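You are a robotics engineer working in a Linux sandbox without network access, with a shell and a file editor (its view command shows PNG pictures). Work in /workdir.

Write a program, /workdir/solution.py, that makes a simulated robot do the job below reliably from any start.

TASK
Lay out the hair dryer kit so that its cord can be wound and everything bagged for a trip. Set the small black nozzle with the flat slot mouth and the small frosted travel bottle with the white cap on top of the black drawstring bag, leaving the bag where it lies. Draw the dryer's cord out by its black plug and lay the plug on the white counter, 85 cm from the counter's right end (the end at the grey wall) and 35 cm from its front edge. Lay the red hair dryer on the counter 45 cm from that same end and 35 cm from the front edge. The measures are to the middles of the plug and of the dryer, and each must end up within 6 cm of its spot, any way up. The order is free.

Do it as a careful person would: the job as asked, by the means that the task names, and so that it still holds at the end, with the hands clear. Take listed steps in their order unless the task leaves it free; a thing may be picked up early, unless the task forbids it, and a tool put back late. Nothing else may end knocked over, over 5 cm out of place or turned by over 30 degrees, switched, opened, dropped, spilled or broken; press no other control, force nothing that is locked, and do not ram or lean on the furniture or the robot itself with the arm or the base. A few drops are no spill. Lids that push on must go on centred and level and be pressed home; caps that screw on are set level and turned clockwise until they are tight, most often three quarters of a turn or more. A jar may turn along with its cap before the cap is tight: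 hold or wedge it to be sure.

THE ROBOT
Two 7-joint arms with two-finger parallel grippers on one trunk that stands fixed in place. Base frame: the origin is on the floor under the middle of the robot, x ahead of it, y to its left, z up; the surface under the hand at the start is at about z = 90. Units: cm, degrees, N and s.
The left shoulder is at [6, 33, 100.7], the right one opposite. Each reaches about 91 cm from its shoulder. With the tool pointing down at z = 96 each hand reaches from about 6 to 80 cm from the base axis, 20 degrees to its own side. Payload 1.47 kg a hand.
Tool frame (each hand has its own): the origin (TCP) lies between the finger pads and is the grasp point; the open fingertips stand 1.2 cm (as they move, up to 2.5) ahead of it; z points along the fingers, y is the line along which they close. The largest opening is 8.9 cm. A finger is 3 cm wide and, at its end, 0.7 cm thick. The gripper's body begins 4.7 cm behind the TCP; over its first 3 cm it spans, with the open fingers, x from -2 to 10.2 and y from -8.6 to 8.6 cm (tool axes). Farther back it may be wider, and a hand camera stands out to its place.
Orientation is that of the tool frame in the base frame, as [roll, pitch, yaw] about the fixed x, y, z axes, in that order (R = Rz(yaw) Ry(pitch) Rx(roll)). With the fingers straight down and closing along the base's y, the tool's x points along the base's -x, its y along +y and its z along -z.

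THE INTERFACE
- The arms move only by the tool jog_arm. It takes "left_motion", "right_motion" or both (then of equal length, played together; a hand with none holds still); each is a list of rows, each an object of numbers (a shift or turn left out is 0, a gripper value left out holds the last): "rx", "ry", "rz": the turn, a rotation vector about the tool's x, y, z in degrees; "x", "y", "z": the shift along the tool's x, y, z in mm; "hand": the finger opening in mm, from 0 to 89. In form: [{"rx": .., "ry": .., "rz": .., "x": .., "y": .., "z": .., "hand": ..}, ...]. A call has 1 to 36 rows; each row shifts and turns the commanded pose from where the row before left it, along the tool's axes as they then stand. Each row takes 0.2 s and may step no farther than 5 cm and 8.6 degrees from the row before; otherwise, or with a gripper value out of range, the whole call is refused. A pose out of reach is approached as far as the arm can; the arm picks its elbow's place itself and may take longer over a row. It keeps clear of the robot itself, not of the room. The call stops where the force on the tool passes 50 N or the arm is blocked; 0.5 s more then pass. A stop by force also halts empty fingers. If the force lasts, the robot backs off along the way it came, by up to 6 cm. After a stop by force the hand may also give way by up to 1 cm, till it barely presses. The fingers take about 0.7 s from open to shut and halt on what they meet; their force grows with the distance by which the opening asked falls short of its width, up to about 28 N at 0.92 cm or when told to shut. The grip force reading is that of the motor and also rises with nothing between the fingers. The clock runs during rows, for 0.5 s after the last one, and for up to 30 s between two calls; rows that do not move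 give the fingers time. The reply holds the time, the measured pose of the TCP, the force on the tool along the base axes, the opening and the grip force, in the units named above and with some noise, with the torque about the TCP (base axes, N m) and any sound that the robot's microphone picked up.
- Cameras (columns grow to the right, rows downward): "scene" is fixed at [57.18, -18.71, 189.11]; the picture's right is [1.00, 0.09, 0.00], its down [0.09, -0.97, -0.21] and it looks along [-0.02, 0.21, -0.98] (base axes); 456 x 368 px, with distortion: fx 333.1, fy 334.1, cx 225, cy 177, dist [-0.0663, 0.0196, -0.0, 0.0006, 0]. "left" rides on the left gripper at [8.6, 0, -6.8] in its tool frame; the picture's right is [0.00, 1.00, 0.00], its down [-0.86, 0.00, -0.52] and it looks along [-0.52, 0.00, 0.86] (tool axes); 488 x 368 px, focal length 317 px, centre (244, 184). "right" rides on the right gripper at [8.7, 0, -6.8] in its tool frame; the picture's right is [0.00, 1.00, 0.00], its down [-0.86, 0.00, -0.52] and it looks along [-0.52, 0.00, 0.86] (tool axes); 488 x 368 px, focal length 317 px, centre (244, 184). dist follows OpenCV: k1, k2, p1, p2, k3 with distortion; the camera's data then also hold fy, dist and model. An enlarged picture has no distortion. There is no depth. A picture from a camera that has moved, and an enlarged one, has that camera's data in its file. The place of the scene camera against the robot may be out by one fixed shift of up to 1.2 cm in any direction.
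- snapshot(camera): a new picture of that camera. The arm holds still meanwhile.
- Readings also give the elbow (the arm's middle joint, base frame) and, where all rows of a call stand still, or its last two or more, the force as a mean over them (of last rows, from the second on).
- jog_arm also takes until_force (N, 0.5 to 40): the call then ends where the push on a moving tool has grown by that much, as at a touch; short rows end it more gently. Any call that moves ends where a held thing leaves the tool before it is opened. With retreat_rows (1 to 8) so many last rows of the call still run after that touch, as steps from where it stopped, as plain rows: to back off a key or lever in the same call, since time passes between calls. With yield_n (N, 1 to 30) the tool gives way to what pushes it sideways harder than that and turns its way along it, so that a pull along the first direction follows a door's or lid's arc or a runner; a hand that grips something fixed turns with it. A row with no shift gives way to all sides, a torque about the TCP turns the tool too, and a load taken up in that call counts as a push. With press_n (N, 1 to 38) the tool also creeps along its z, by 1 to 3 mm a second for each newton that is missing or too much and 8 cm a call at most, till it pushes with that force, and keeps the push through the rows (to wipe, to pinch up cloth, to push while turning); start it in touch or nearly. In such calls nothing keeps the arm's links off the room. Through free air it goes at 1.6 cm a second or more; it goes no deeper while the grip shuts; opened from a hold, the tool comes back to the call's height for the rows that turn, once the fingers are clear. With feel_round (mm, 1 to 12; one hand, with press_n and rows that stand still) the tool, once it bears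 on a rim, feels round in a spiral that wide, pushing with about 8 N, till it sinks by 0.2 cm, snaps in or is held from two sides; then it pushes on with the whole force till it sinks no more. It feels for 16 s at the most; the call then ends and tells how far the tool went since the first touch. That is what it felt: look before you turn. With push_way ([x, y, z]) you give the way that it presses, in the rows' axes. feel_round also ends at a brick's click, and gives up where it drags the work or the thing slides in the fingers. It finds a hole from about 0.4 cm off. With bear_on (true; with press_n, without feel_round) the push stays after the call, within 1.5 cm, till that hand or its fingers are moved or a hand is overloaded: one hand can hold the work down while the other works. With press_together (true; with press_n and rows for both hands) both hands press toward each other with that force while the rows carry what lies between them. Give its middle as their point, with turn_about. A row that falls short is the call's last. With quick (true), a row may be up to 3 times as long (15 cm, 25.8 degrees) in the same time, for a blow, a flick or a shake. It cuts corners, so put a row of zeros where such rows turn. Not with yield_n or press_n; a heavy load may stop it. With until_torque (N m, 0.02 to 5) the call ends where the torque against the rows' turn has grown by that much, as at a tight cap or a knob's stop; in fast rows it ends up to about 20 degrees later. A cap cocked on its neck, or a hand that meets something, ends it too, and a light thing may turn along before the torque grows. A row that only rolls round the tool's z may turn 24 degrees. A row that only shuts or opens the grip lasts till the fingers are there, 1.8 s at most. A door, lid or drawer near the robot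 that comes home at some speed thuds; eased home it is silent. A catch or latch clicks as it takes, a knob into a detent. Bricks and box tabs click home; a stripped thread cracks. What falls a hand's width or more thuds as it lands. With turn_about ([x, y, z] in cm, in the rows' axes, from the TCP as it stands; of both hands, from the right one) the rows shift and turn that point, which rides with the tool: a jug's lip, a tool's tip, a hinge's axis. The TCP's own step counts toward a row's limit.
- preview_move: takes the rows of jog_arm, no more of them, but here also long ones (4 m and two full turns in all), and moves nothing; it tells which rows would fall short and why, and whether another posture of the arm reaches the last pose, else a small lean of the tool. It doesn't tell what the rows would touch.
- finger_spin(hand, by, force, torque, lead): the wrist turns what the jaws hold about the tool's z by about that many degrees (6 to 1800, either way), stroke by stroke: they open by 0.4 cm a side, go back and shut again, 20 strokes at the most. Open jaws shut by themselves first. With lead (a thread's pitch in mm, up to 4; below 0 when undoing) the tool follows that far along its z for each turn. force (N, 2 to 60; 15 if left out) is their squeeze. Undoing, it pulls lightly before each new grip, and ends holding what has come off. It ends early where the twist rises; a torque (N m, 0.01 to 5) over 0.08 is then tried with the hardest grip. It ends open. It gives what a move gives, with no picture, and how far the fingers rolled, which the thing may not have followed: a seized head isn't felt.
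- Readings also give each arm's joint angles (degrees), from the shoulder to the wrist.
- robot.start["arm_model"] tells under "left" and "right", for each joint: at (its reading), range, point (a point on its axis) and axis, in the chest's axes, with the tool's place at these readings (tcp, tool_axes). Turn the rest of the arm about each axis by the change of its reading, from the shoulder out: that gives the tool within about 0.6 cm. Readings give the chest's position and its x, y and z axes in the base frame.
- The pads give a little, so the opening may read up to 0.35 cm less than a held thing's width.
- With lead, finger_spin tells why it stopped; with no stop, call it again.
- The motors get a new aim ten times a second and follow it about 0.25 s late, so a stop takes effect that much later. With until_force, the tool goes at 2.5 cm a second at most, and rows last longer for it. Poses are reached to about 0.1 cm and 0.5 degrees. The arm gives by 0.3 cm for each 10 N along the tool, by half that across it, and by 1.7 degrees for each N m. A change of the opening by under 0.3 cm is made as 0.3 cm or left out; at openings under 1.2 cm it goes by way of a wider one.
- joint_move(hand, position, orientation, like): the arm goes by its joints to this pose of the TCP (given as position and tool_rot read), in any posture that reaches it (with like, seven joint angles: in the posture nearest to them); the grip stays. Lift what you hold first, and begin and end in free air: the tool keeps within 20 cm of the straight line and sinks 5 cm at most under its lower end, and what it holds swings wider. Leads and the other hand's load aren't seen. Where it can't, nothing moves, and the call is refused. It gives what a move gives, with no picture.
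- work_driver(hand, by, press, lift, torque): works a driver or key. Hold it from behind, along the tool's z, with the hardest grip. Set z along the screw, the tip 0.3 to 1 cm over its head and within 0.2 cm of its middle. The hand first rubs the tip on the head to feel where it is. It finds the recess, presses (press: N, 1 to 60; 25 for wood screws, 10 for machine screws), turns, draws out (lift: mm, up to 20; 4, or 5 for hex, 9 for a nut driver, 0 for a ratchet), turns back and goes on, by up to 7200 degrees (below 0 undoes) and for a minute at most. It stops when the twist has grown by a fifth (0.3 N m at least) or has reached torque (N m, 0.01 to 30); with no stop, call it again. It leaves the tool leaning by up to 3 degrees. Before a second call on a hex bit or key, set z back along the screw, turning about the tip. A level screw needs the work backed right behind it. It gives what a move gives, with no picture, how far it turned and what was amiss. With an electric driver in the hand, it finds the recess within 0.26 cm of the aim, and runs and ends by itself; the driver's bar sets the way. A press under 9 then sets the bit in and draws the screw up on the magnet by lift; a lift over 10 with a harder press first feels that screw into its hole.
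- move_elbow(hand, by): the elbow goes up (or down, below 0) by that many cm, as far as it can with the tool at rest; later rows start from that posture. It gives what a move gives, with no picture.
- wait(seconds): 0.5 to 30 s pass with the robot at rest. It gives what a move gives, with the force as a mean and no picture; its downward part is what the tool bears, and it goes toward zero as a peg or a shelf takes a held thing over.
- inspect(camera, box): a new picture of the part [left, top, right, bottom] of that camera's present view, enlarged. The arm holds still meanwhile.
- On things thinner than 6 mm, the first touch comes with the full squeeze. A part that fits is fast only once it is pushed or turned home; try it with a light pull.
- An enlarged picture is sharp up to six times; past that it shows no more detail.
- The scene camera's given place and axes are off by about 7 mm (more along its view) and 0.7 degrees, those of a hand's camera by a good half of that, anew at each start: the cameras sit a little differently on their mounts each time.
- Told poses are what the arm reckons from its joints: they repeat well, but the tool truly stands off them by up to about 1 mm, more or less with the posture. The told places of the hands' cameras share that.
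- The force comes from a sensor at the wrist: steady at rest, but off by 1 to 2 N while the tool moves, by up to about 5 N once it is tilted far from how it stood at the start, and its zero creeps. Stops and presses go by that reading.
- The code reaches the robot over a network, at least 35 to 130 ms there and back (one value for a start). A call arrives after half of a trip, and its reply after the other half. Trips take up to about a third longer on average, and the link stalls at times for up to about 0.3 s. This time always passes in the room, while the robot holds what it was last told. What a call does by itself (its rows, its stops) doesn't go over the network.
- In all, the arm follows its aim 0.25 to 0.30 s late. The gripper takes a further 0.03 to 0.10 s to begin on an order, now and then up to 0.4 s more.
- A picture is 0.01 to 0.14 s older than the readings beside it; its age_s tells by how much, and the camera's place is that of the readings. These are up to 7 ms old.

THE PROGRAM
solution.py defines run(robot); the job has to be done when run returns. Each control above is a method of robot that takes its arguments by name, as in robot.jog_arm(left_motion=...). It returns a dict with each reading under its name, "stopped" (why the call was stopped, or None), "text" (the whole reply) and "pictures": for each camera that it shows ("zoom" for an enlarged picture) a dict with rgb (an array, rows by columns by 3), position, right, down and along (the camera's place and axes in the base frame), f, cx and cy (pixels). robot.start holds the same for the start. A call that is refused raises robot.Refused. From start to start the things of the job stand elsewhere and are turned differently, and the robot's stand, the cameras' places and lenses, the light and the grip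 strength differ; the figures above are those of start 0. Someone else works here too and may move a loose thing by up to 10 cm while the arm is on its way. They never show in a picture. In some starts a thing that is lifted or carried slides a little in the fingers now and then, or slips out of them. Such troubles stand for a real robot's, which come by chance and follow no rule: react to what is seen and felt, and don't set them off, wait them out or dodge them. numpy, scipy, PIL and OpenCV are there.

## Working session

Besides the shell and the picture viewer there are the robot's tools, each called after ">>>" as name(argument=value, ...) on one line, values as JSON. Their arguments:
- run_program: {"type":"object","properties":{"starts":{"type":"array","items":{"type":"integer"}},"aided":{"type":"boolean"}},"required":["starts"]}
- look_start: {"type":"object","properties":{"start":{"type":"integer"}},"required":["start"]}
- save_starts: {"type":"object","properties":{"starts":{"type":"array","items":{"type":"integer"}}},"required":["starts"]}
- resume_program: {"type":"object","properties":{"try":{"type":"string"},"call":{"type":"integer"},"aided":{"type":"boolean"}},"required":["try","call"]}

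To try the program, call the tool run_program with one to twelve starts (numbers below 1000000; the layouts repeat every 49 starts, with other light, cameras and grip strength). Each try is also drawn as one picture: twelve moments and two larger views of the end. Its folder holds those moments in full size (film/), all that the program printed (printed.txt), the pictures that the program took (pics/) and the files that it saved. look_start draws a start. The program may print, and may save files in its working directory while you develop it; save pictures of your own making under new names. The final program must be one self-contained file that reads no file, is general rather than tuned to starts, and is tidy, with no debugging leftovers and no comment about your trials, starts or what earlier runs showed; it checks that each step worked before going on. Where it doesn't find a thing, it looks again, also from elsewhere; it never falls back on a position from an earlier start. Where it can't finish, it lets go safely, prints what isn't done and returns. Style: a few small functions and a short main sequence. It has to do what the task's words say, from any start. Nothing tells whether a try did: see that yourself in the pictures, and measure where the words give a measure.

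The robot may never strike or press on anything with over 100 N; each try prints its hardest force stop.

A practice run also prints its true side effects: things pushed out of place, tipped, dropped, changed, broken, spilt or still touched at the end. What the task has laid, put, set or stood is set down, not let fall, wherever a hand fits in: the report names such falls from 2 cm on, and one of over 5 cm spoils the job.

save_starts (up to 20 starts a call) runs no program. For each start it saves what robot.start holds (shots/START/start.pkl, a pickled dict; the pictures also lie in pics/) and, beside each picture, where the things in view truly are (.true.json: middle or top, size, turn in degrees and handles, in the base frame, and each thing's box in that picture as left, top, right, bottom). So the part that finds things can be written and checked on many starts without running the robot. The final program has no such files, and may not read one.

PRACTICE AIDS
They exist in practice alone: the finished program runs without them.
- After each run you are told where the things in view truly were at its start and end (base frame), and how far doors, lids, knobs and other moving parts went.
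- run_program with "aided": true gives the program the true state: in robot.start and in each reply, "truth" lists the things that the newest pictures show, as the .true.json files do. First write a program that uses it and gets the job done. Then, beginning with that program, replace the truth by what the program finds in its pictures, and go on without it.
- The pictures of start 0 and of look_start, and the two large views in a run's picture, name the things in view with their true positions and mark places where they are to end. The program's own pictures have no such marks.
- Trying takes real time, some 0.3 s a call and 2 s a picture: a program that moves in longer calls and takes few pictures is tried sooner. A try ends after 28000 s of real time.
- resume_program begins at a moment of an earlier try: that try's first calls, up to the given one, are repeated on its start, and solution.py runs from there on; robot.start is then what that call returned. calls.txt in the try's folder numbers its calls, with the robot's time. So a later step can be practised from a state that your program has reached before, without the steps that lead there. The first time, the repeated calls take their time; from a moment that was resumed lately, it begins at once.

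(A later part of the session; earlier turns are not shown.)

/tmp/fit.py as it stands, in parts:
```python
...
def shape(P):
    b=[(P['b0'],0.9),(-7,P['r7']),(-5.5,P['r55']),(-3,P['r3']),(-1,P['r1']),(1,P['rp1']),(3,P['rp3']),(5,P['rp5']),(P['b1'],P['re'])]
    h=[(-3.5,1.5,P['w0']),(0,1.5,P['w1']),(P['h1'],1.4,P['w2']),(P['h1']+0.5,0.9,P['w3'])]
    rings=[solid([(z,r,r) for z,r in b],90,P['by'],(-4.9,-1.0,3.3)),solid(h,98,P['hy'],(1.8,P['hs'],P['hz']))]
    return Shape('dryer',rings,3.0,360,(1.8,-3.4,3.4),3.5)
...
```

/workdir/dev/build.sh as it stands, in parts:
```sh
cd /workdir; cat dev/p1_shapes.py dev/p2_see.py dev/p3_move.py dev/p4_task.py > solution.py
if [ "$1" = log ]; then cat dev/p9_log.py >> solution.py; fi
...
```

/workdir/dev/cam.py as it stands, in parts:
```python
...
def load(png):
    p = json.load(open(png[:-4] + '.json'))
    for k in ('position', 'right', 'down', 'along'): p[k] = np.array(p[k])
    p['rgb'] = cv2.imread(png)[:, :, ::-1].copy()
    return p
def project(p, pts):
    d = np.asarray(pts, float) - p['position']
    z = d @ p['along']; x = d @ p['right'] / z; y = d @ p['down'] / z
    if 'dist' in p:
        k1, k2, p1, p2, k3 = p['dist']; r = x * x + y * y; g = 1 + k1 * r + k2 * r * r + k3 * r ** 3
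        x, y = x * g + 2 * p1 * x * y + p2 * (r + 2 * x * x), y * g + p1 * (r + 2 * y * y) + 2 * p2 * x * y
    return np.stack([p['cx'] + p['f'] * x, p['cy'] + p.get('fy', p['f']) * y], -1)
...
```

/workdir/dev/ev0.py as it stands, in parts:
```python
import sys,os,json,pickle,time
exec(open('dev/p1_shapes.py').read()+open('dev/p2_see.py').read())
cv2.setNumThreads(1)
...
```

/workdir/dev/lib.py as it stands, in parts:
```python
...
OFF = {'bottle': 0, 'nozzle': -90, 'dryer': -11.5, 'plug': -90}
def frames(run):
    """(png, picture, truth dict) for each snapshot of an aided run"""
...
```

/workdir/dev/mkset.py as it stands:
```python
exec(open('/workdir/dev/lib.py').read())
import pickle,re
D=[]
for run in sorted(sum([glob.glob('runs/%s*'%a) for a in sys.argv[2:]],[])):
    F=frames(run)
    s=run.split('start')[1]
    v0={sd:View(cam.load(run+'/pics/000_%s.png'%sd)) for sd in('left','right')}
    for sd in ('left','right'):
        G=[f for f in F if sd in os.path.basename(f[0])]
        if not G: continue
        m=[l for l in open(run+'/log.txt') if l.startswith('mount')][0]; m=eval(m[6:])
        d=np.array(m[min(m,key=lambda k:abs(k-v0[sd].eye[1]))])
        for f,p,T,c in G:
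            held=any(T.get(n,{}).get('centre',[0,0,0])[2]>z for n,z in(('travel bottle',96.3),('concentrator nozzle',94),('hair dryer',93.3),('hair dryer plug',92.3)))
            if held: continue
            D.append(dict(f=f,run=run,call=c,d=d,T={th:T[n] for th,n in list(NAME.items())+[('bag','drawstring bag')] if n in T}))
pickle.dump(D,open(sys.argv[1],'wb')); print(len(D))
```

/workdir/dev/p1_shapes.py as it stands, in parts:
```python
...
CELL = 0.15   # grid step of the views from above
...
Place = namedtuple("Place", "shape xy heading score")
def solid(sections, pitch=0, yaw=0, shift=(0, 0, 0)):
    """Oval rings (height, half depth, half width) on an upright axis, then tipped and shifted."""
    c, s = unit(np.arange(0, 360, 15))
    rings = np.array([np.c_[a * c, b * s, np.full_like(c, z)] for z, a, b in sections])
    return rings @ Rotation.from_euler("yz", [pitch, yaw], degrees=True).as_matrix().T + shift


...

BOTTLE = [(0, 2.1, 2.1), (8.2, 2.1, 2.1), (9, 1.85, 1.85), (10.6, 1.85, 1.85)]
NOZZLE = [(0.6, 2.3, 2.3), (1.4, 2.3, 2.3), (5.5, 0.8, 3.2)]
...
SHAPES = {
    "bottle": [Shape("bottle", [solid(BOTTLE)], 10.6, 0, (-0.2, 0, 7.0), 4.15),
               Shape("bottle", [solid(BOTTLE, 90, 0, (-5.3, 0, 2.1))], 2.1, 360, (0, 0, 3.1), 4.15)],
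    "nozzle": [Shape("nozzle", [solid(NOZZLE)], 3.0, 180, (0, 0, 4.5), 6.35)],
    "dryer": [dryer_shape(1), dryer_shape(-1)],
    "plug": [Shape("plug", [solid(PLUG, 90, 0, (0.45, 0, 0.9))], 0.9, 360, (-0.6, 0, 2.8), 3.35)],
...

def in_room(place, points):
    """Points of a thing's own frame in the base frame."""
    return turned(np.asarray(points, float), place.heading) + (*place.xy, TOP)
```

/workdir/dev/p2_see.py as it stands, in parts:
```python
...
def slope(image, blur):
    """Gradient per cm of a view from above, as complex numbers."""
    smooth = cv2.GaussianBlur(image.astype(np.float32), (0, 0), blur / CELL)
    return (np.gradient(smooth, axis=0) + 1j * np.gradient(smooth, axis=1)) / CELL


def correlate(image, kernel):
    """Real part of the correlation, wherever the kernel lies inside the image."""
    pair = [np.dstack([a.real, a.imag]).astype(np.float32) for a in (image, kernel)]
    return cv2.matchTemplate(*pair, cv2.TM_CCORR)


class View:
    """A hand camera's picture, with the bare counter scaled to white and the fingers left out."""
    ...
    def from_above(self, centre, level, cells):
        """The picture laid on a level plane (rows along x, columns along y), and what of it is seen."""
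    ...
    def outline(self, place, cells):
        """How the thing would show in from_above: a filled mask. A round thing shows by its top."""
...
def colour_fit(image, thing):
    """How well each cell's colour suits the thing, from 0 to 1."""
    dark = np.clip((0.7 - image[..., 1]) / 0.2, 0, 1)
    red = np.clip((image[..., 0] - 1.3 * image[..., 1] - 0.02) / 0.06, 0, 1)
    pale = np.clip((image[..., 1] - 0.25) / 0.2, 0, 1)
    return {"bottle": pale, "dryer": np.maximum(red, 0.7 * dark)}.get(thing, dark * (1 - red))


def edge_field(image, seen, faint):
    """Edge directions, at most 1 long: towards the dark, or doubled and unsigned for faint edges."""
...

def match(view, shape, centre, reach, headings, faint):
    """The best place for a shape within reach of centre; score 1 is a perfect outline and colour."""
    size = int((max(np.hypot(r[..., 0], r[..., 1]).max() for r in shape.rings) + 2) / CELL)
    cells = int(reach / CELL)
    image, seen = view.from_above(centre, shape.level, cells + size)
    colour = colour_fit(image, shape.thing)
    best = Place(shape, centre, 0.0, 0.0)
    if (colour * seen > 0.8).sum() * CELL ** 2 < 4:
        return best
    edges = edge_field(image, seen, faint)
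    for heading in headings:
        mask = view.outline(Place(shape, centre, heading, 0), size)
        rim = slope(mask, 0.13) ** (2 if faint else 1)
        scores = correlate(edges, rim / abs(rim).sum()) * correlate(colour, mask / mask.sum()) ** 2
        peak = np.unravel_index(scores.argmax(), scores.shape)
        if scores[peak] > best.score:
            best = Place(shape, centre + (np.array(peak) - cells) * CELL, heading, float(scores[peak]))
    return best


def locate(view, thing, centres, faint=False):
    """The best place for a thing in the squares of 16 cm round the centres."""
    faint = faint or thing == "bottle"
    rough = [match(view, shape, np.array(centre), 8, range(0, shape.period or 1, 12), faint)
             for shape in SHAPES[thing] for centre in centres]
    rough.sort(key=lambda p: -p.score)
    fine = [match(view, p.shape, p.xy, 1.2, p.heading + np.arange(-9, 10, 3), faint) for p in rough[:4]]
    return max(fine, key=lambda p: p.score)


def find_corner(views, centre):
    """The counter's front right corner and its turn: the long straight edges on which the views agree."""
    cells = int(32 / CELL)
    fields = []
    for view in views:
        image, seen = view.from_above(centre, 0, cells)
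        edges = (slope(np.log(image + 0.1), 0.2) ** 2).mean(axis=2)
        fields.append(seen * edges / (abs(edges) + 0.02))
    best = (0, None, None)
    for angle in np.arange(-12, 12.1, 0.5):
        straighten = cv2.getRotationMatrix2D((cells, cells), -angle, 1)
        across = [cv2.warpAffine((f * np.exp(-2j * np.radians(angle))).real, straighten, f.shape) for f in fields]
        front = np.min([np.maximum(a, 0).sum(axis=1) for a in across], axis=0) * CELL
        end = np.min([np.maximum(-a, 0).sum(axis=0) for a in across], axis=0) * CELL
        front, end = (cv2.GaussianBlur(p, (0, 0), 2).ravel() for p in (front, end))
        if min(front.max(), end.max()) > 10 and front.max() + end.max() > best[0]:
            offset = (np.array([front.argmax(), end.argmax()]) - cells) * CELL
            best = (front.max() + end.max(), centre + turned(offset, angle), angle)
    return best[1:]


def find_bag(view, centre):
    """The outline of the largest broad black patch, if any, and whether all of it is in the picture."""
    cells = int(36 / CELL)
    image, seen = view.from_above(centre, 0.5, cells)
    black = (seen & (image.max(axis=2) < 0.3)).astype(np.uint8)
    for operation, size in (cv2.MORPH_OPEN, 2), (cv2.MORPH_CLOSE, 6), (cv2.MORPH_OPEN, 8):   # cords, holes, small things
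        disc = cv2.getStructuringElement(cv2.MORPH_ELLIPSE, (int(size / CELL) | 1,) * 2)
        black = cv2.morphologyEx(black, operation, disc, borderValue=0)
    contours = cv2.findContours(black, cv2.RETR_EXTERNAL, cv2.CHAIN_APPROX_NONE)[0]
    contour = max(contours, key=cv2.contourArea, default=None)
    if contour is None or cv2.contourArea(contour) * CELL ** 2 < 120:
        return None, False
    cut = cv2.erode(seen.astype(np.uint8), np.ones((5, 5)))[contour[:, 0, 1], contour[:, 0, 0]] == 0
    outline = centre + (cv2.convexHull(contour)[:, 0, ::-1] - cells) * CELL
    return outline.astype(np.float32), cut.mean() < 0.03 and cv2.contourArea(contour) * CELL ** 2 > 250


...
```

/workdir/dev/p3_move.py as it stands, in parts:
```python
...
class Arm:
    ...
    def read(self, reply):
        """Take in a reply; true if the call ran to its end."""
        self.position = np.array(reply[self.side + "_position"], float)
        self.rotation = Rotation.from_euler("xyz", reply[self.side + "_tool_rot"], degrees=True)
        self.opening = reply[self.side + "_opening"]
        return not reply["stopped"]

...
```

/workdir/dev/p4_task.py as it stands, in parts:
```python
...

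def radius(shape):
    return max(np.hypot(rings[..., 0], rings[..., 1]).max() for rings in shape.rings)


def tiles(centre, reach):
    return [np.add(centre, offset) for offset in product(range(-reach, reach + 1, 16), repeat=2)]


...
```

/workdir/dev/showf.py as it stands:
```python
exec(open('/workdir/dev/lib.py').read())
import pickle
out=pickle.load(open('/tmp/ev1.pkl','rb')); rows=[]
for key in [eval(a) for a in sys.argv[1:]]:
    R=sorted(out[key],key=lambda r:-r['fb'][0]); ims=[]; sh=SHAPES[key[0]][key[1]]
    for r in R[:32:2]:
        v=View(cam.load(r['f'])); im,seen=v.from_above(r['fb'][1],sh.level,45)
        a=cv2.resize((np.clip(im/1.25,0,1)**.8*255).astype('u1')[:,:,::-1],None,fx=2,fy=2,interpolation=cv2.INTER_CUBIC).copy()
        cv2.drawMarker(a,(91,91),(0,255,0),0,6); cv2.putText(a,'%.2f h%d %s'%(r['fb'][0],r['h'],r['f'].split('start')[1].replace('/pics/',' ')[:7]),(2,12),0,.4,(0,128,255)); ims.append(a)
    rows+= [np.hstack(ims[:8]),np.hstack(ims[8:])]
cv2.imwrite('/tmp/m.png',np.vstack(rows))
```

>>> run_program(starts=[10,12,13,14,16], aided=true)

```text
start 10: the program ran to its end; ended at 145 s after 115 calls; force stops 0; side effects: none; picture: runs/016_start10/film.png
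truly, at the start (base frame, cm): concentrator nozzle middle [57.5, 1.5, 92.8], turned -152.0 degrees; drawstring bag middle [75.2, -4.8, 91.2], its own corners [[63.8, 11.1, 90.1], [72.9, -16.4, 91.5], [75.8, -16.9, 92.0], [82.2, 10.0, 94.6]], 58% lying open; travel bottle middle [32.0, 19.3, 95.1], turned 24.0 degrees; hair dryer plug middle [27.6, 1.0, 90.9], turned 92.0 degrees; white counter top [49.0, 6.0, 90.0], turned -90.0 degrees; hair dryer middle [50.0, -28.6, 92.1], turned 130.0 degrees; lid middle [32.0, 19.3, 99.8], turned 24.0 degrees; hair dryer switch middle [52.0, -25.1, 94.2], slid to 0.0 (shut 0.0, open 2.2); hair dryer cord middle [34.1, -16.6, 90.5]
truly, at the end (base frame, cm): concentrator nozzle middle [56.1, 4.8, 92.8], turned -153.0 degrees; drawstring bag middle [75.2, -4.8, 91.2], its own corners [[63.8, 11.1, 90.1], [72.9, -16.4, 91.5], [75.8, -16.9, 92.0], [82.2, 10.0, 94.6]], 58% lying open; travel bottle middle [31.7, 18.2, 92.1], turned -35.0 degrees; hair dryer plug middle [27.6, 1.0, 90.9], turned 92.0 degrees; white counter top [49.0, 6.0, 90.0], turned -90.0 degrees; hair dryer middle [50.0, -28.6, 92.1], turned 130.0 degrees; hair dryer cord middle [34.1, -16.6, 90.5]; hair dryer switch middle [52.0, -25.1, 94.2], slid to 0.0 (shut 0.0, open 2.2)
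truly, parts that move: hair dryer switch slides from 0 (shut) to 22 (open) mm: 0 at the start, 0 to 0 on the way, 0 at the end; fan wheel turns from 0 (shut) to 360 (open) degrees: 0 at the start, 0 to 0 on the way, 0 at the end

start 12: the program crashed; ended at 87 s after 60 calls; force stops 0; side effects: none; picture: runs/016_start12/film.png
truly, at the start (base frame, cm): concentrator nozzle middle [51.7, 15.0, 92.8], turned 128.0 degrees; drawstring bag middle [75.2, 0.2, 91.2], its own corners [[63.8, 16.1, 90.1], [72.9, -11.5, 91.5], [75.8, -12.0, 92.0], [82.2, 15.0, 94.6]], 58% lying open; travel bottle middle [49.8, 35.1, 95.1], turned -176.0 degrees; hair dryer plug middle [27.6, 6.0, 90.9], turned 92.0 degrees; white counter top [49.0, 11.0, 90.0], turned -90.0 degrees; hair dryer middle [50.0, -23.6, 92.1], turned 130.0 degrees; hair dryer cord middle [34.1, -11.6, 90.5]; hair dryer switch middle [52.0, -20.1, 94.2], slid to 0.0 (shut 0.0, open 2.2); lid middle [49.8, 35.1, 99.8], turned -176.0 degrees
truly, at the end (base frame, cm): concentrator nozzle middle [51.7, 15.0, 92.8], turned 128.0 degrees; drawstring bag middle [75.2, 0.2, 91.2], its own corners [[63.8, 16.1, 90.1], [72.9, -11.5, 91.5], [75.8, -12.0, 92.0], [82.2, 15.0, 94.6]], 58% lying open; travel bottle middle [49.8, 35.1, 95.1], turned -176.0 degrees; hair dryer plug middle [27.6, 6.0, 90.9], turned 92.0 degrees; white counter top [49.0, 11.0, 90.0], turned -90.0 degrees; hair dryer middle [50.0, -23.6, 92.1], turned 130.0 degrees; hair dryer cord middle [34.1, -11.6, 90.5]; lid middle [49.8, 35.1, 99.8], turned -176.0 degrees
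truly, parts that move: hair dryer switch slides from 0 (shut) to 22 (open) mm: 0 at the start, 0 to 0 on the way, 0 at the end; fan wheel turns from 0 (shut) to 360 (open) degrees: 0 at the start, 0 to 0 on the way, 0 at the end
Traceback (most recent call last):
  File "solution.py", line 696, in run
    try: _run(_Spy(robot))
         ~~~~^^^^^^^^^^^^^
  File "solution.py", line 710, in _run
    hold, place, goal = ap
    ^^^^^^^^^^^^^^^^^
TypeError: cannot unpack non-iterable NoneType object

start 13: the program ran to its end; ended at 154 s after 119 calls; force stops 0; side effects: none; picture: runs/016_start13/film.png
truly, at the start (base frame, cm): concentrator nozzle middle [62.4, 9.7, 92.8], turned 157.0 degrees; drawstring bag middle [80.2, -4.8, 91.2], its own corners [[68.8, 11.1, 90.1], [77.9, -16.5, 91.5], [80.8, -17.0, 92.0], [87.2, 10.0, 94.6]], 58% lying open; travel bottle middle [43.4, 26.1, 95.1], turned 24.0 degrees; hair dryer plug middle [32.6, 1.0, 90.9], turned 92.0 degrees; white counter top [54.0, 6.0, 90.0], turned -90.0 degrees; hair dryer middle [55.0, -28.6, 92.1], turned 130.0 degrees; lid middle [43.4, 26.1, 99.8], turned 24.0 degrees; hair dryer cord middle [39.1, -16.6, 90.5]; hair dryer switch middle [57.0, -25.1, 94.2], slid to 0.0 (shut 0.0, open 2.2); fan wheel middle [61.4, -29.5, 93.9], turned to 0.0 degrees (shut 0.0, open 360.0)
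truly, at the end (base frame, cm): concentrator nozzle middle [60.2, 6.5, 92.8], turned 149.0 degrees; drawstring bag middle [80.2, -4.8, 91.2], its own corners [[68.8, 11.1, 90.1], [77.9, -16.5, 91.5], [80.8, -17.0, 92.0], [87.2, 10.0, 94.6]], 58% lying open; travel bottle middle [44.6, 27.3, 92.1], turned -40.0 degrees; hair dryer plug middle [32.6, 1.0, 90.9], turned 92.0 degrees; white counter top [54.0, 6.0, 90.0], turned -90.0 degrees; hair dryer middle [55.0, -28.6, 92.1], turned 130.0 degrees; lid middle [47.6, 30.9, 92.1], turned -40.0 degrees; hair dryer cord middle [39.1, -16.6, 90.5]; fan wheel middle [61.4, -29.5, 93.9], turned to 0.0 degrees (shut 0.0, open 360.0)
truly, parts that move: hair dryer switch slides from 0 (shut) to 22 (open) mm: 0 at the start, 0 to 0 on the way, 0 at the end; fan wheel turns from 0 (shut) to 360 (open) degrees: 0 at the start, 0 to 0 on the way, 0 at the end

start 14: the program ran to its end; ended at 142 s after 117 calls; force stops 0; side effects: none; picture: runs/016_start14/film.png
truly, at the start (base frame, cm): concentrator nozzle middle [47.2, 22.6, 92.8], turned -161.0 degrees; drawstring bag middle [75.2, 0.2, 91.2], its own corners [[63.8, 16.1, 90.1], [72.9, -11.5, 91.5], [75.8, -12.0, 92.0], [82.2, 15.0, 94.6]], 58% lying open; travel bottle middle [58.2, 12.7, 95.1], turned -76.0 degrees; hair dryer plug middle [27.6, 6.0, 90.9], turned 92.0 degrees; white counter top [49.0, 11.0, 90.0], turned -90.0 degrees; hair dryer middle [50.0, -23.6, 92.1], turned 130.0 degrees; lid middle [58.2, 12.7, 99.8], turned -76.0 degrees; hair dryer cord middle [34.1, -11.6, 90.5]; hair dryer switch middle [52.0, -20.1, 94.2], slid to 0.0 (shut 0.0, open 2.2); fan wheel middle [56.4, -24.5, 93.9], turned to 0.0 degrees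 (shut 0.0, open 360.0)
truly, at the end (base frame, cm): concentrator nozzle middle [46.8, 26.2, 92.8], turned -162.0 degrees; drawstring bag middle [75.2, 0.2, 91.2], its own corners [[63.8, 16.1, 90.1], [72.9, -11.5, 91.5], [75.8, -12.0, 92.0], [82.2, 15.0, 94.6]], 58% lying open; travel bottle middle [58.5, 9.4, 92.1], turned 72.0 degrees; hair dryer plug middle [27.6, 6.0, 90.9], turned 92.0 degrees; white counter top [49.0, 11.0, 90.0], turned -90.0 degrees; hair dryer middle [50.0, -23.6, 92.1], turned 130.0 degrees; lid middle [62.9, 7.9, 92.1], turned 72.0 degrees; hair dryer switch middle [52.0, -20.1, 94.2], slid to 0.0 (shut 0.0, open 2.2); hair dryer cord middle [34.1, -11.6, 90.5]; fan wheel middle [56.4, -24.5, 93.9], turned to 0.0 degrees (shut 0.0, open 360.0)
truly, parts that move: hair dryer switch slides from 0 (shut) to 22 (open) mm: 0 at the start, 0 to 0 on the way, 0 at the end; fan wheel turns from 0 (shut) to 360 (open) degrees: 0 at the start, 0 to 0 on the way, 0 at the end

start 16: the program ran to its end; ended at 151 s after 119 calls; force stops 3, the hardest at 82 N; side effects: none; picture: runs/016_start16/film.png
truly, at the start (base frame, cm): concentrator nozzle middle [61.6, 25.6, 92.8], turned -178.0 degrees; drawstring bag middle [75.2, 5.2, 91.2], its own corners [[63.8, 21.1, 90.1], [72.9, -6.4, 91.5], [75.8, -6.9, 92.0], [82.2, 20.0, 94.6]], 58% lying open; travel bottle middle [46.2, 36.4, 95.1], turned 175.0 degrees; hair dryer plug middle [27.6, 11.0, 90.9], turned 92.0 degrees; white counter top [49.0, 16.0, 90.0], turned -90.0 degrees; hair dryer middle [50.0, -18.6, 92.1], turned 130.0 degrees; lid middle [46.2, 36.4, 99.8], turned 175.0 degrees; hair dryer switch middle [52.0, -15.1, 94.2], slid to 0.0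 (shut 0.0, open 2.2); hair dryer cord middle [34.1, -6.6, 90.5]
truly, at the end (base frame, cm): concentrator nozzle middle [68.9, 11.5, 93.0], turned -126.0 degrees; drawstring bag middle [74.9, 5.1, 91.0], its own corners [[63.7, 21.2, 90.2], [72.9, -6.4, 91.5], [75.8, -6.9, 92.0], [79.6, 19.3, 93.6]], 58% lying open; travel bottle middle [77.9, 5.4, 92.2], turned -139.0 degrees; hair dryer plug middle [27.6, 11.0, 90.9], turned 92.0 degrees; white counter top [49.0, 16.0, 90.0], turned -90.0 degrees; hair dryer middle [50.0, -18.6, 92.1], turned 130.0 degrees; lid middle [80.9, 1.8, 92.1], turned -139.0 degrees; hair dryer switch middle [52.0, -15.1, 94.2], slid to 0.0 (shut 0.0, open 2.2); drawstring middle [78.1, -19.8, 90.6]; drawstring middle [75.1, -21.2, 90.5]; hair dryer cord middle [34.1, -6.6, 90.5]
truly, parts that move: hair dryer switch slides from 0 (shut) to 22 (open) mm: 0 at the start, 0 to 0 on the way, 0 at the end; fan wheel turns from 0 (shut) to 360 (open) degrees: 0 at the start, 0 to 0 on the way, 0 at the end
```

```bash
cd /workdir; grep toppled runs/016*/log.txt | cut -c1-420
```

```text
runs/016_start10/log.txt:toppled {'name': 'travel bottle', 'centre': [31.7, 18.2, 92.1], 'size': [4.2, 4.2, 10.3], 'yaw': -35.0, 'tilt': 90, 'foot_top_z': [89.3, 94.9]}
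runs/016_start10/log.txt:toppled {'name': 'concentrator nozzle', 'centre': [56.1, 4.8, 92.8], 'size': [6.4, 4.8, 5.6], 'yaw': -153.0, 'tilt': 0, 'foot_top_z': [90.0, 95.6]}
runs/016_start13/log.txt:toppled {'name': 'travel bottle', 'centre': [44.6, 27.3, 92.1], 'size': [4.2, 4.2, 10.3], 'yaw': -40.0, 'tilt': 90, 'foot_top_z': [89.5, 94.7]}
runs/016_start13/log.txt:toppled {'name': 'concentrator nozzle', 'centre': [60.2, 6.5, 92.8], 'size': [6.4, 4.8, 5.6], 'yaw': 149.0, 'tilt': 0, 'foot_top_z': [90.0, 95.6]}
runs/016_start14/log.txt:toppled {'name': 'travel bottle', 'centre': [58.5, 9.4, 92.1], 'size': [4.2, 4.2, 10.3], 'yaw': 72.0, 'tilt': 90, 'foot_top_z': [89.2, 95.0]}
runs/016_start14/log.txt:toppled {'name': 'concentrator nozzle', 'centre': [46.8, 26.2, 92.8], 'size': [6.4, 4.8, 5.6], 'yaw': -162.0, 'tilt': 0, 'foot_top_z': [90.0, 95.6]}
runs/016_start16/log.txt:toppled {'name': 'travel bottle', 'centre': [77.4, 5.8, 92.2], 'size': [4.2, 4.2, 10.3], 'yaw': -140.0, 'tilt': 90, 'foot_top_z': [89.6, 94.8]}
runs/016_start16/log.txt:toppled {'name': 'concentrator nozzle', 'centre': [68.9, 11.5, 93.0], 'size': [6.4, 4.8, 5.6], 'yaw': -126.0, 'tilt': 1, 'foot_top_z': [90.1, 95.8]}
```

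```bash
cd /workdir; export OMP_NUM_THREADS=1; grep "bottle" runs/016_start12/log.txt | tail -12; cat > /tmp/a.py <<'EOF'
exec(open('/workdir/dev/lib.py').read())
ims=[]
for s in (10,13,14,16,12):
    n=0
    for f,p,T,c in frames('runs/016_start%d'%s):
        t=T.get('travel bottle')
        if t and (t['tilt']>80 or s==12 and c>33) and n<7:
            u=cam.project(p,np.array(t['centre'])+(0,0,4*(s==12))); 
            if not(60<u[0]<430 and 50<u[1]<310): continue
            v=View(p); im,seen=v.from_above(np.array(t['centre'][:2]),2.1 if s!=12 else 10.4,50 if s!=12 else 33)
            a=cv2.resize((np.clip((im-.3)/.95,0,1)*255).astype('u1')[:,:,::-1],(202,202),interpolation=cv2.INTER_CUBIC).copy()
            cv2.putText(a,'%d@%d h%d'%(s,c,v.eye[2]-90),(4,16),0,.5,(0,128,255)); ims.append(a); n+=1
    while len(ims)%7: ims.append(ims[0]*0)
cv2.imwrite('/tmp/m.png',np.vstack([np.hstack(ims[i:i+7]) for i in range(0,len(ims),7)]))
EOF
python3 /tmp/a.py
```

```text
   true @3 bottle [49.8, 35.1, 95.1] -176.0 0
  see @30 h43 n9 bottle  1 [61.5, 6.2] 96 score 0.30 err 31.2 dh -88
  see @32 h43 n9 bottle  1 [34.5, 3.6] 180 score 0.41 err 35.0 dh -4
  see @35 h31 n1 bottle  1 [33.2, 3.5] 186 score 0.40 err 35.7 dh 2
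plan bottle right tilt 35 az 6 -> [77.2, 4.3] 16 strain 0.5 0.0 clear 11.2 13.2
  see @40 h24 n1 bottle  1 [32.9, 3.3] 183 score 0.37 err 36.0 dh -1
  see @45 h31 n1 bottle  1 [32.9, 3.5] 186 score 0.39 err 35.9 dh 2
plan bottle right tilt 35 az 6 -> [77.2, 4.3] 16 strain 0.5 0.0 clear 11.4 13.2
  see @50 h24 n1 bottle  1 [32.6, 3.3] 9 score 0.37 err 36.1 dh -175
  see @55 h31 n1 bottle  1 [33.3, 3.5] 183 score 0.40 err 35.6 dh -1
plan bottle right tilt 35 az 3 -> [77.2, 4.3] 13 strain 0.5 0.0 clear 10.6 13.8
  see @60 h24 n1 bottle  1 [31.8, 3.3] 12 score 0.37 err 36.5 dh -172
```

View /tmp/m.png

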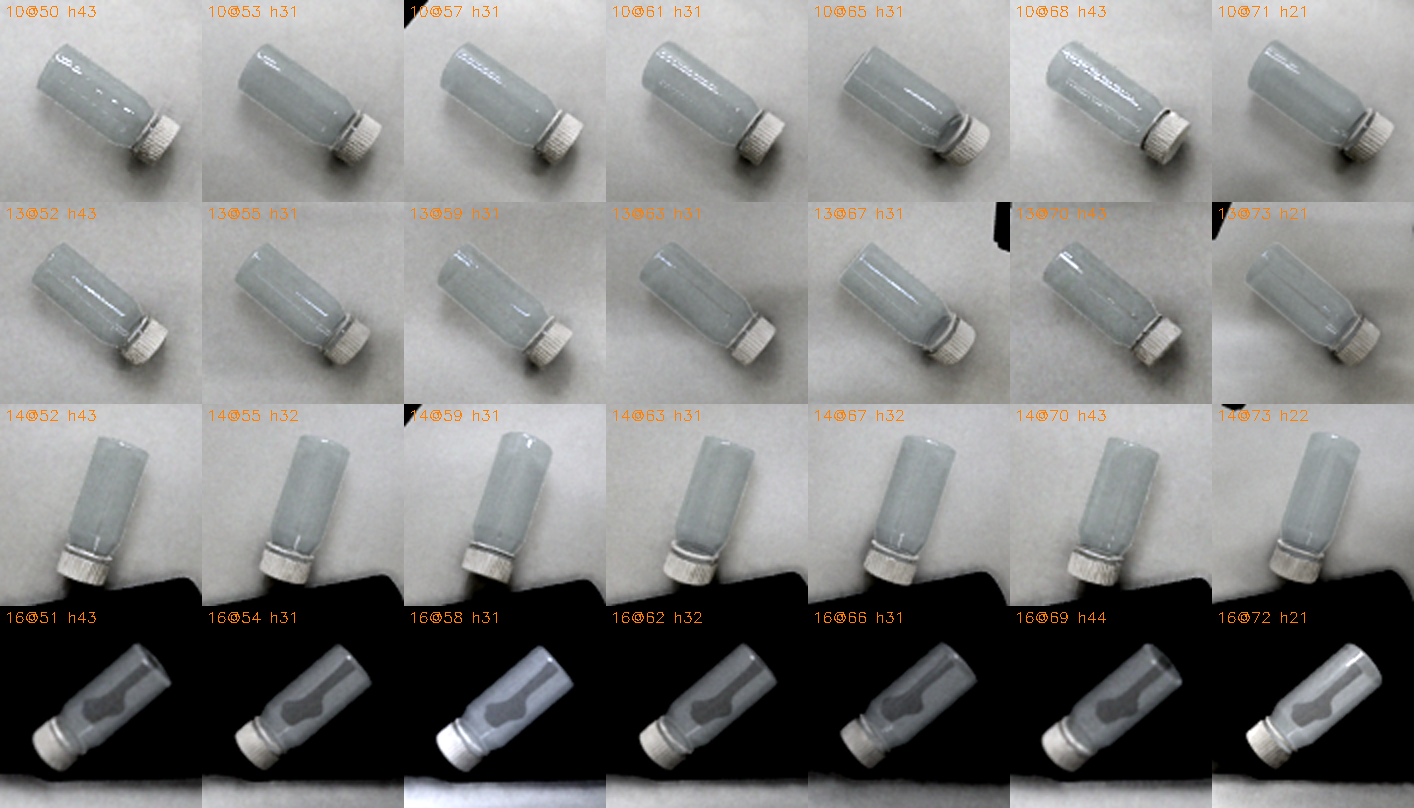

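```bash
cd /workdir; export OMP_NUM_THREADS=1; python3 - <<'EOF'
p='dev/p1_shapes.py'; s=open(p).read()
s=s.replace("BOTTLE = [(0, 2.1, 2.1), (8.2, 2.1, 2.1), (9, 1.85, 1.85), (10.6, 1.85, 1.85)]","BOTTLE = [(z, r, r) for z, r in [(0, 2.05), (6.6, 2.05), (8, 1.5), (8.6, 1.85), (10.4, 1.85)]]")
s=s.replace("[solid(BOTTLE)], 10.6,","[solid(BOTTLE)], 10.4,").replace("(-5.3, 0, 2.1))], 2.1, 360, (0, 0, 3.1)","(-5.2, 0, 2.05))], 2.05, 360, (-1, 0, 3.0)")
open(p,'w').write(s)
p='dev/p2_see.py'; s=open(p).read()
a=s.index('def match('); b=s.index('def find_corner')
s=s[:a]+'''def off_cords(image):
    """The cells that are clear of thin dark lines."""
    grey = image[..., 1]
    thin = grey < 0.72 * cv2.morphologyEx(grey, cv2.MORPH_CLOSE, disc(1.8))
    return cv2.dilate((thin & (grey < 0.6)).astype(np.uint8), disc(0.9)) == 0


def score_maps(view, shape, centre, reach, headings, faint):
    """For each heading, the score of all places round centre: 1 is the right colour and an outline on all four sides."""
    size = int((radius(shape) + 2) / CELL)
    image, seen = view.from_above(centre, shape.level, int(reach / CELL) + size)
    colour = colour_fit(image, shape.thing)
    if (colour * seen > 0.8).sum() * CELL ** 2 < 4:
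        return
    edges = edge_field(image, seen, faint) * (off_cords(image) if shape.thing == "bottle" else 1)
    for heading in headings:
        mask = view.outline(Place(shape, centre, heading, 0), size)
        rim = slope(mask, 0.13)
        scores = correlate(colour, mask / mask.sum()) ** 2
        for facing in heading + np.arange(0, 360, 90):
            side = rim ** (2 if faint else 1) * np.maximum(0, np.cos(np.angle(rim) - np.radians(facing))) ** 2
            scores *= np.maximum(correlate(edges, side / abs(side).sum()), 0.03) ** 0.25
        yield heading, scores


def match(view, shape, centre, reach, headings, faint):
    """The best place for a shape within reach of centre."""
    best = Place(shape, centre, 0.0, 0.0)
    for heading, scores in score_maps(view, shape, centre, reach, headings, faint):
        peak = np.unravel_index(scores.argmax(), scores.shape)
        if scores[peak] > best.score:
            best = Place(shape, centre + (np.array(peak) - len(scores) // 2) * CELL, heading, float(scores[peak]))
    return best


'''+s[s.index('def locate('):]
s=s.replace('''def correlate(''','''def disc(width):
    return cv2.getStructuringElement(cv2.MORPH_ELLIPSE, (int(width / CELL) | 1,) * 2)


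def correlate(''')
s=s.replace('''        disc = cv2.getStructuringElement(cv2.MORPH_ELLIPSE, (int(size / CELL) | 1,) * 2)
        black = cv2.morphologyEx(black, operation, disc, borderValue=0)''','''        black = cv2.morphologyEx(black, operation, disc(size), borderValue=0)''')
open(p,'w').write(s)
p='dev/p4_task.py'; s=open(p).read()
a=s.index('def radius'); b=s.index('def tiles'); rad=s[a:b]; s=s[:a]+s[b:]; open(p,'w').write(s)
p='dev/p1_shapes.py'; s=open(p).read(); s=s.replace('def in_room',rad+'def in_room'); open(p,'w').write(s)
EOF
python3 dev/mkset.py /tmp/set2.pkl 016_start10 016_start13 016_start14 016_start16
cat > dev/ev1.py <<'EOF'
exec(open('/workdir/dev/lib.py').read())
if os.path.exists('/tmp/patch.py'): exec(open('/tmp/patch.py').read())
import pickle,time
from multiprocessing import Pool
cv2.setNumThreads(1)
def view_of(e):
    v=View(cam.load(e['f'])); v.eye=v.eye+e['d']@v.axes; return v
def one(a):
    e,th,si,faint,dofalse=a; v=view_of(e); sh=SHAPES[th][si]; h=v.eye[2]-90
    aim=(v.eye+v.axes[2]*(h-sh.level)/-v.axes[2][2])[:2]
    t=e['T'].get(th); true=None; bag=e['T'].get('bag')
    bx=bag['centre'] if bag else (99,99)
    def onbag(X,Y): return (abs(X-bx[0])<8.5)&(Y-bx[1]>-8)&(Y-bx[1]<13)
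    if t is not None and (th!='nozzle' or faint==onbag(*t['centre'][:2])):
        xy=np.array(t['centre'][:2]); im,seen=v.from_above(xy,sh.level,int(radius(sh)/CELL*(.7 if th=='dryer' else 1)))
        if seen.mean()>.97 and (th!='bottle' or si==(t['tilt']>60)):
            hs=[0] if not sh.period else np.arange(0,360,6) if th=='bottle' else t['yaw']+OFF[th]+np.arange(-4,5,4.)
            q=match(v,sh,xy,1.5,hs,faint)
            ang=np.degrees(np.arctan2(np.linalg.norm(xy-v.eye[:2]),h-sh.level))
            true=(q.score,ang,np.linalg.norm(q.xy-xy),t['centre'])
    fb=(0,aim)
    for c in (tiles(aim,16) if h>38 else [aim]) if dofalse else []:
        if th=='nozzle' and faint and not onbag(*c): continue
        B=np.zeros((107,107))
        for hd,m in score_maps(v,sh,c,8,range(0,sh.period or 1,12),faint): B=np.maximum(B,m)
        g=np.arange(-53,54)*CELL; X,Y=np.meshgrid(c[0]+g,c[1]+g,indexing='ij')
        if t is not None: B=B*(np.hypot(X-t['centre'][0],Y-t['centre'][1])>(7 if th=='bottle' and (si or t['tilt']>60) else 3))
        n=e['T'].get('nozzle')
        if th=='plug' and n: B=B*(np.hypot(X-n['centre'][0],Y-n['centre'][1])>4)
        if th=='nozzle' and faint: B=B*onbag(X,Y)
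        if bag: B=B*(X>bx[0]-59)
        k=np.unravel_index(B.argmax(),B.shape); fb=max(fb,(B[k],(X[k],Y[k])),key=lambda q:q[0])
    return dict(f=e['f'],h=h,true=true,fb=fb,did=dofalse)
def pct(x,q): return np.round(np.percentile(x,q),2) if len(x) else None
def report(R,name):
    for lab,S in (('far',[r for r in R if r['h']>38]),('close',[r for r in R if r['h']<=38])):
        T=[r['true'] for r in S if r['true']]
        print(name,lab,len(T),'true',pct([t[0] for t in T],[0,5,25,50]),'err',pct([t[2] for t in T],[50,95,100]),'false',pct([r['fb'][0] for r in S if r['did']],[50,90,99,100]),flush=True)
if __name__=='__main__':
    D=sum([pickle.load(open(f,'rb')) for f in sys.argv[1].split(',')],[]); out=pickle.load(open('/tmp/ev1.pkl','rb'))
    with Pool(2) as P:
        for th,si,faint,step in map(eval,sys.argv[2:]):
            t0=time.time(); R=P.map(one,[(e,th,si,faint,i%step==0) for i,e in enumerate(D)],4); out[th,si]=R; report(R,'%s%d%s'%(th,si,'f'*faint)); print('   %d s'%(time.time()-t0))
    pickle.dump(out,open('/tmp/ev1.pkl','wb'))
EOF
timeout 570 python3 dev/ev1.py /tmp/set1.pkl,/tmp/set2.pkl "'bottle',0,True,1" "'bottle',1,True,7" "'nozzle',0,True,2" "'dryer',0,False,29"; python3 dev/showf.py "'bottle',0" "'bottle',1" "'nozzle',0"
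```

```text
119
bottle0f far 163 true [0.11 0.14 0.19 0.23] err [0.34 0.76 1.42] false [0.18 0.26 0.37 0.4 ]
bottle0f close 122 true [0.09 0.1  0.14 0.35] err [0.34 0.76 0.91] false [0.15 0.23 0.42 0.6 ]
   33 s
bottle1f far 11 true [0.08 0.09 0.1  0.3 ] err [0.34 0.74 0.95] false [0.16 0.23 0.31 0.37]
bottle1f close 21 true [0.08 0.09 0.11 0.34] err [0.34 0.47 1.14] false [0.14 0.19 0.26 0.31]
   137 s
nozzle0f far 92 true [0.33 0.39 0.49 0.54] err [0.34 0.63 0.91] false [0.17 0.28 0.33 0.36]
nozzle0f close 35 true [0.32 0.34 0.39 0.45] err [0.21 0.34 0.47] false [0.   0.   0.3  0.38]
   20 s
dryer0 far 65 true [0.36 0.41 0.43 0.47] err [0.34 0.54 0.67] false [0.1  0.18 0.22 0.22]
dryer0 close 58 true [0.5  0.51 0.53 0.55] err [0.21 0.42 0.54] false [0.   0.17 0.17 0.18]
   27 s
```

View /tmp/m.png

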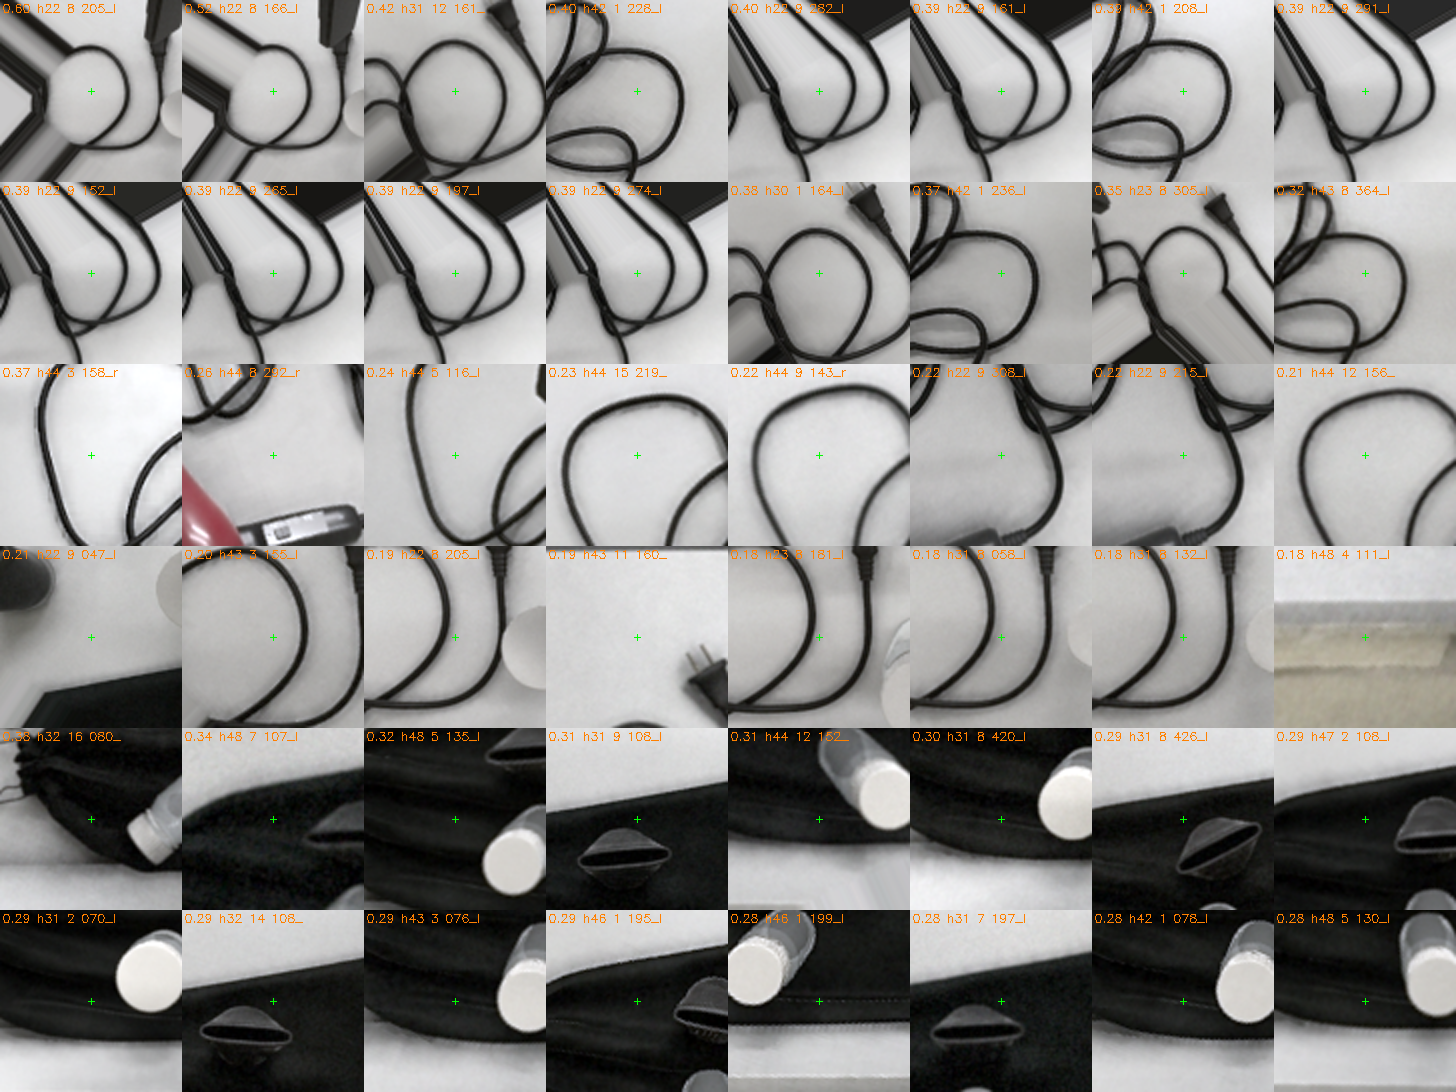

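```bash
cd /workdir; export OMP_NUM_THREADS=1; cat > /tmp/patch.py <<'EOF'
from scipy.ndimage import gaussian_filter
LIM=float(os.environ.get('LIM',0.1)); NO=float(os.environ.get('NO',4)); BL=float(os.environ.get('BL',0.11)); DI=float(os.environ.get('DI',0.9)); HP=float(os.environ.get('HP',0.6))
def edge_field(image, seen, faint):
    if not faint:
        edges = -slope(np.log(image[..., 1] + 0.1), 0.13)
        return seen * edges / np.hypot(abs(edges), 0.6)
    edges = slope(np.log(image + 0.15), BL)
    edges -= gaussian_filter(edges / np.maximum(abs(edges) / LIM, 1), (HP / CELL, HP / CELL, 0))
    edges = (edges ** 2).mean(axis=2)
    return seen * edges / (abs(edges) + NO * np.median(abs(edges[seen])) + 1e-4)
def off_cords(image):
    grey = image[..., 1]
    thin = cv2.morphologyEx(grey, cv2.MORPH_BLACKHAT, disc(1.8)) > 0.28
    return cv2.dilate(thin.astype(np.uint8), disc(DI)) == 0
EOF
python3 dev/ev1.py /tmp/set1.pkl,/tmp/set2.pkl "'bottle',0,True,1" "'bottle',1,True,13" "'nozzle',0,True,2";  python3 dev/showf.py "'bottle',0" "'bottle',1" "'nozzle',0"; NO=10 python3 dev/ev1.py /tmp/set1.pkl,/tmp/set2.pkl "'bottle',0,True,1" "'nozzle',0,True,2"; DI=1.3 python3 dev/ev1.py /tmp/set1.pkl,/tmp/set2.pkl "'bottle',0,True,1"
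```

```text
bottle0f far 163 true [0.17 0.27 0.43 0.51] err [0.34 0.76 1.68] false [0.2  0.29 0.35 0.38]
bottle0f close 122 true [0.2  0.34 0.46 0.58] err [0.26 0.62 1.09] false [0.15 0.19 0.25 0.29]
   40 s
bottle1f far 11 true [0.39 0.4  0.46 0.51] err [0.47 0.57 0.6 ] false [0.16 0.2  0.21 0.22]
bottle1f close 21 true [0.47 0.48 0.52 0.54] err [0.34 0.54 0.54] false [0.13 0.17 0.21 0.23]
   84 s
nozzle0f far 92 true [0.43 0.46 0.56 0.6 ] err [0.3  0.62 0.67] false [0.16 0.3  0.35 0.37]
nozzle0f close 35 true [0.31 0.34 0.4  0.45] err [0.21 0.36 0.47] false [0.   0.   0.33 0.35]
   20 s
bottle0f far 163 true [0.13 0.24 0.37 0.45] err [0.34 0.75 1.68] false [0.18 0.25 0.32 0.33]
bottle0f close 122 true [0.17 0.29 0.4  0.53] err [0.21 0.47 1.09] false [0.12 0.16 0.21 0.25]
   42 s
nozzle0f far 92 true [0.32 0.37 0.48 0.54] err [0.3  0.62 0.67] false [0.13 0.26 0.31 0.33]
nozzle0f close 35 true [0.27 0.29 0.34 0.39] err [0.21 0.34 0.42] false [0.   0.   0.3  0.32]
   18 s
bottle0f far 163 true [0.16 0.23 0.4  0.47] err [0.34 0.76 1.68] false [0.2  0.28 0.35 0.38]
bottle0f close 122 true [0.16 0.31 0.42 0.54] err [0.21 0.54 1.28] false [0.14 0.18 0.24 0.29]
   37 s
```

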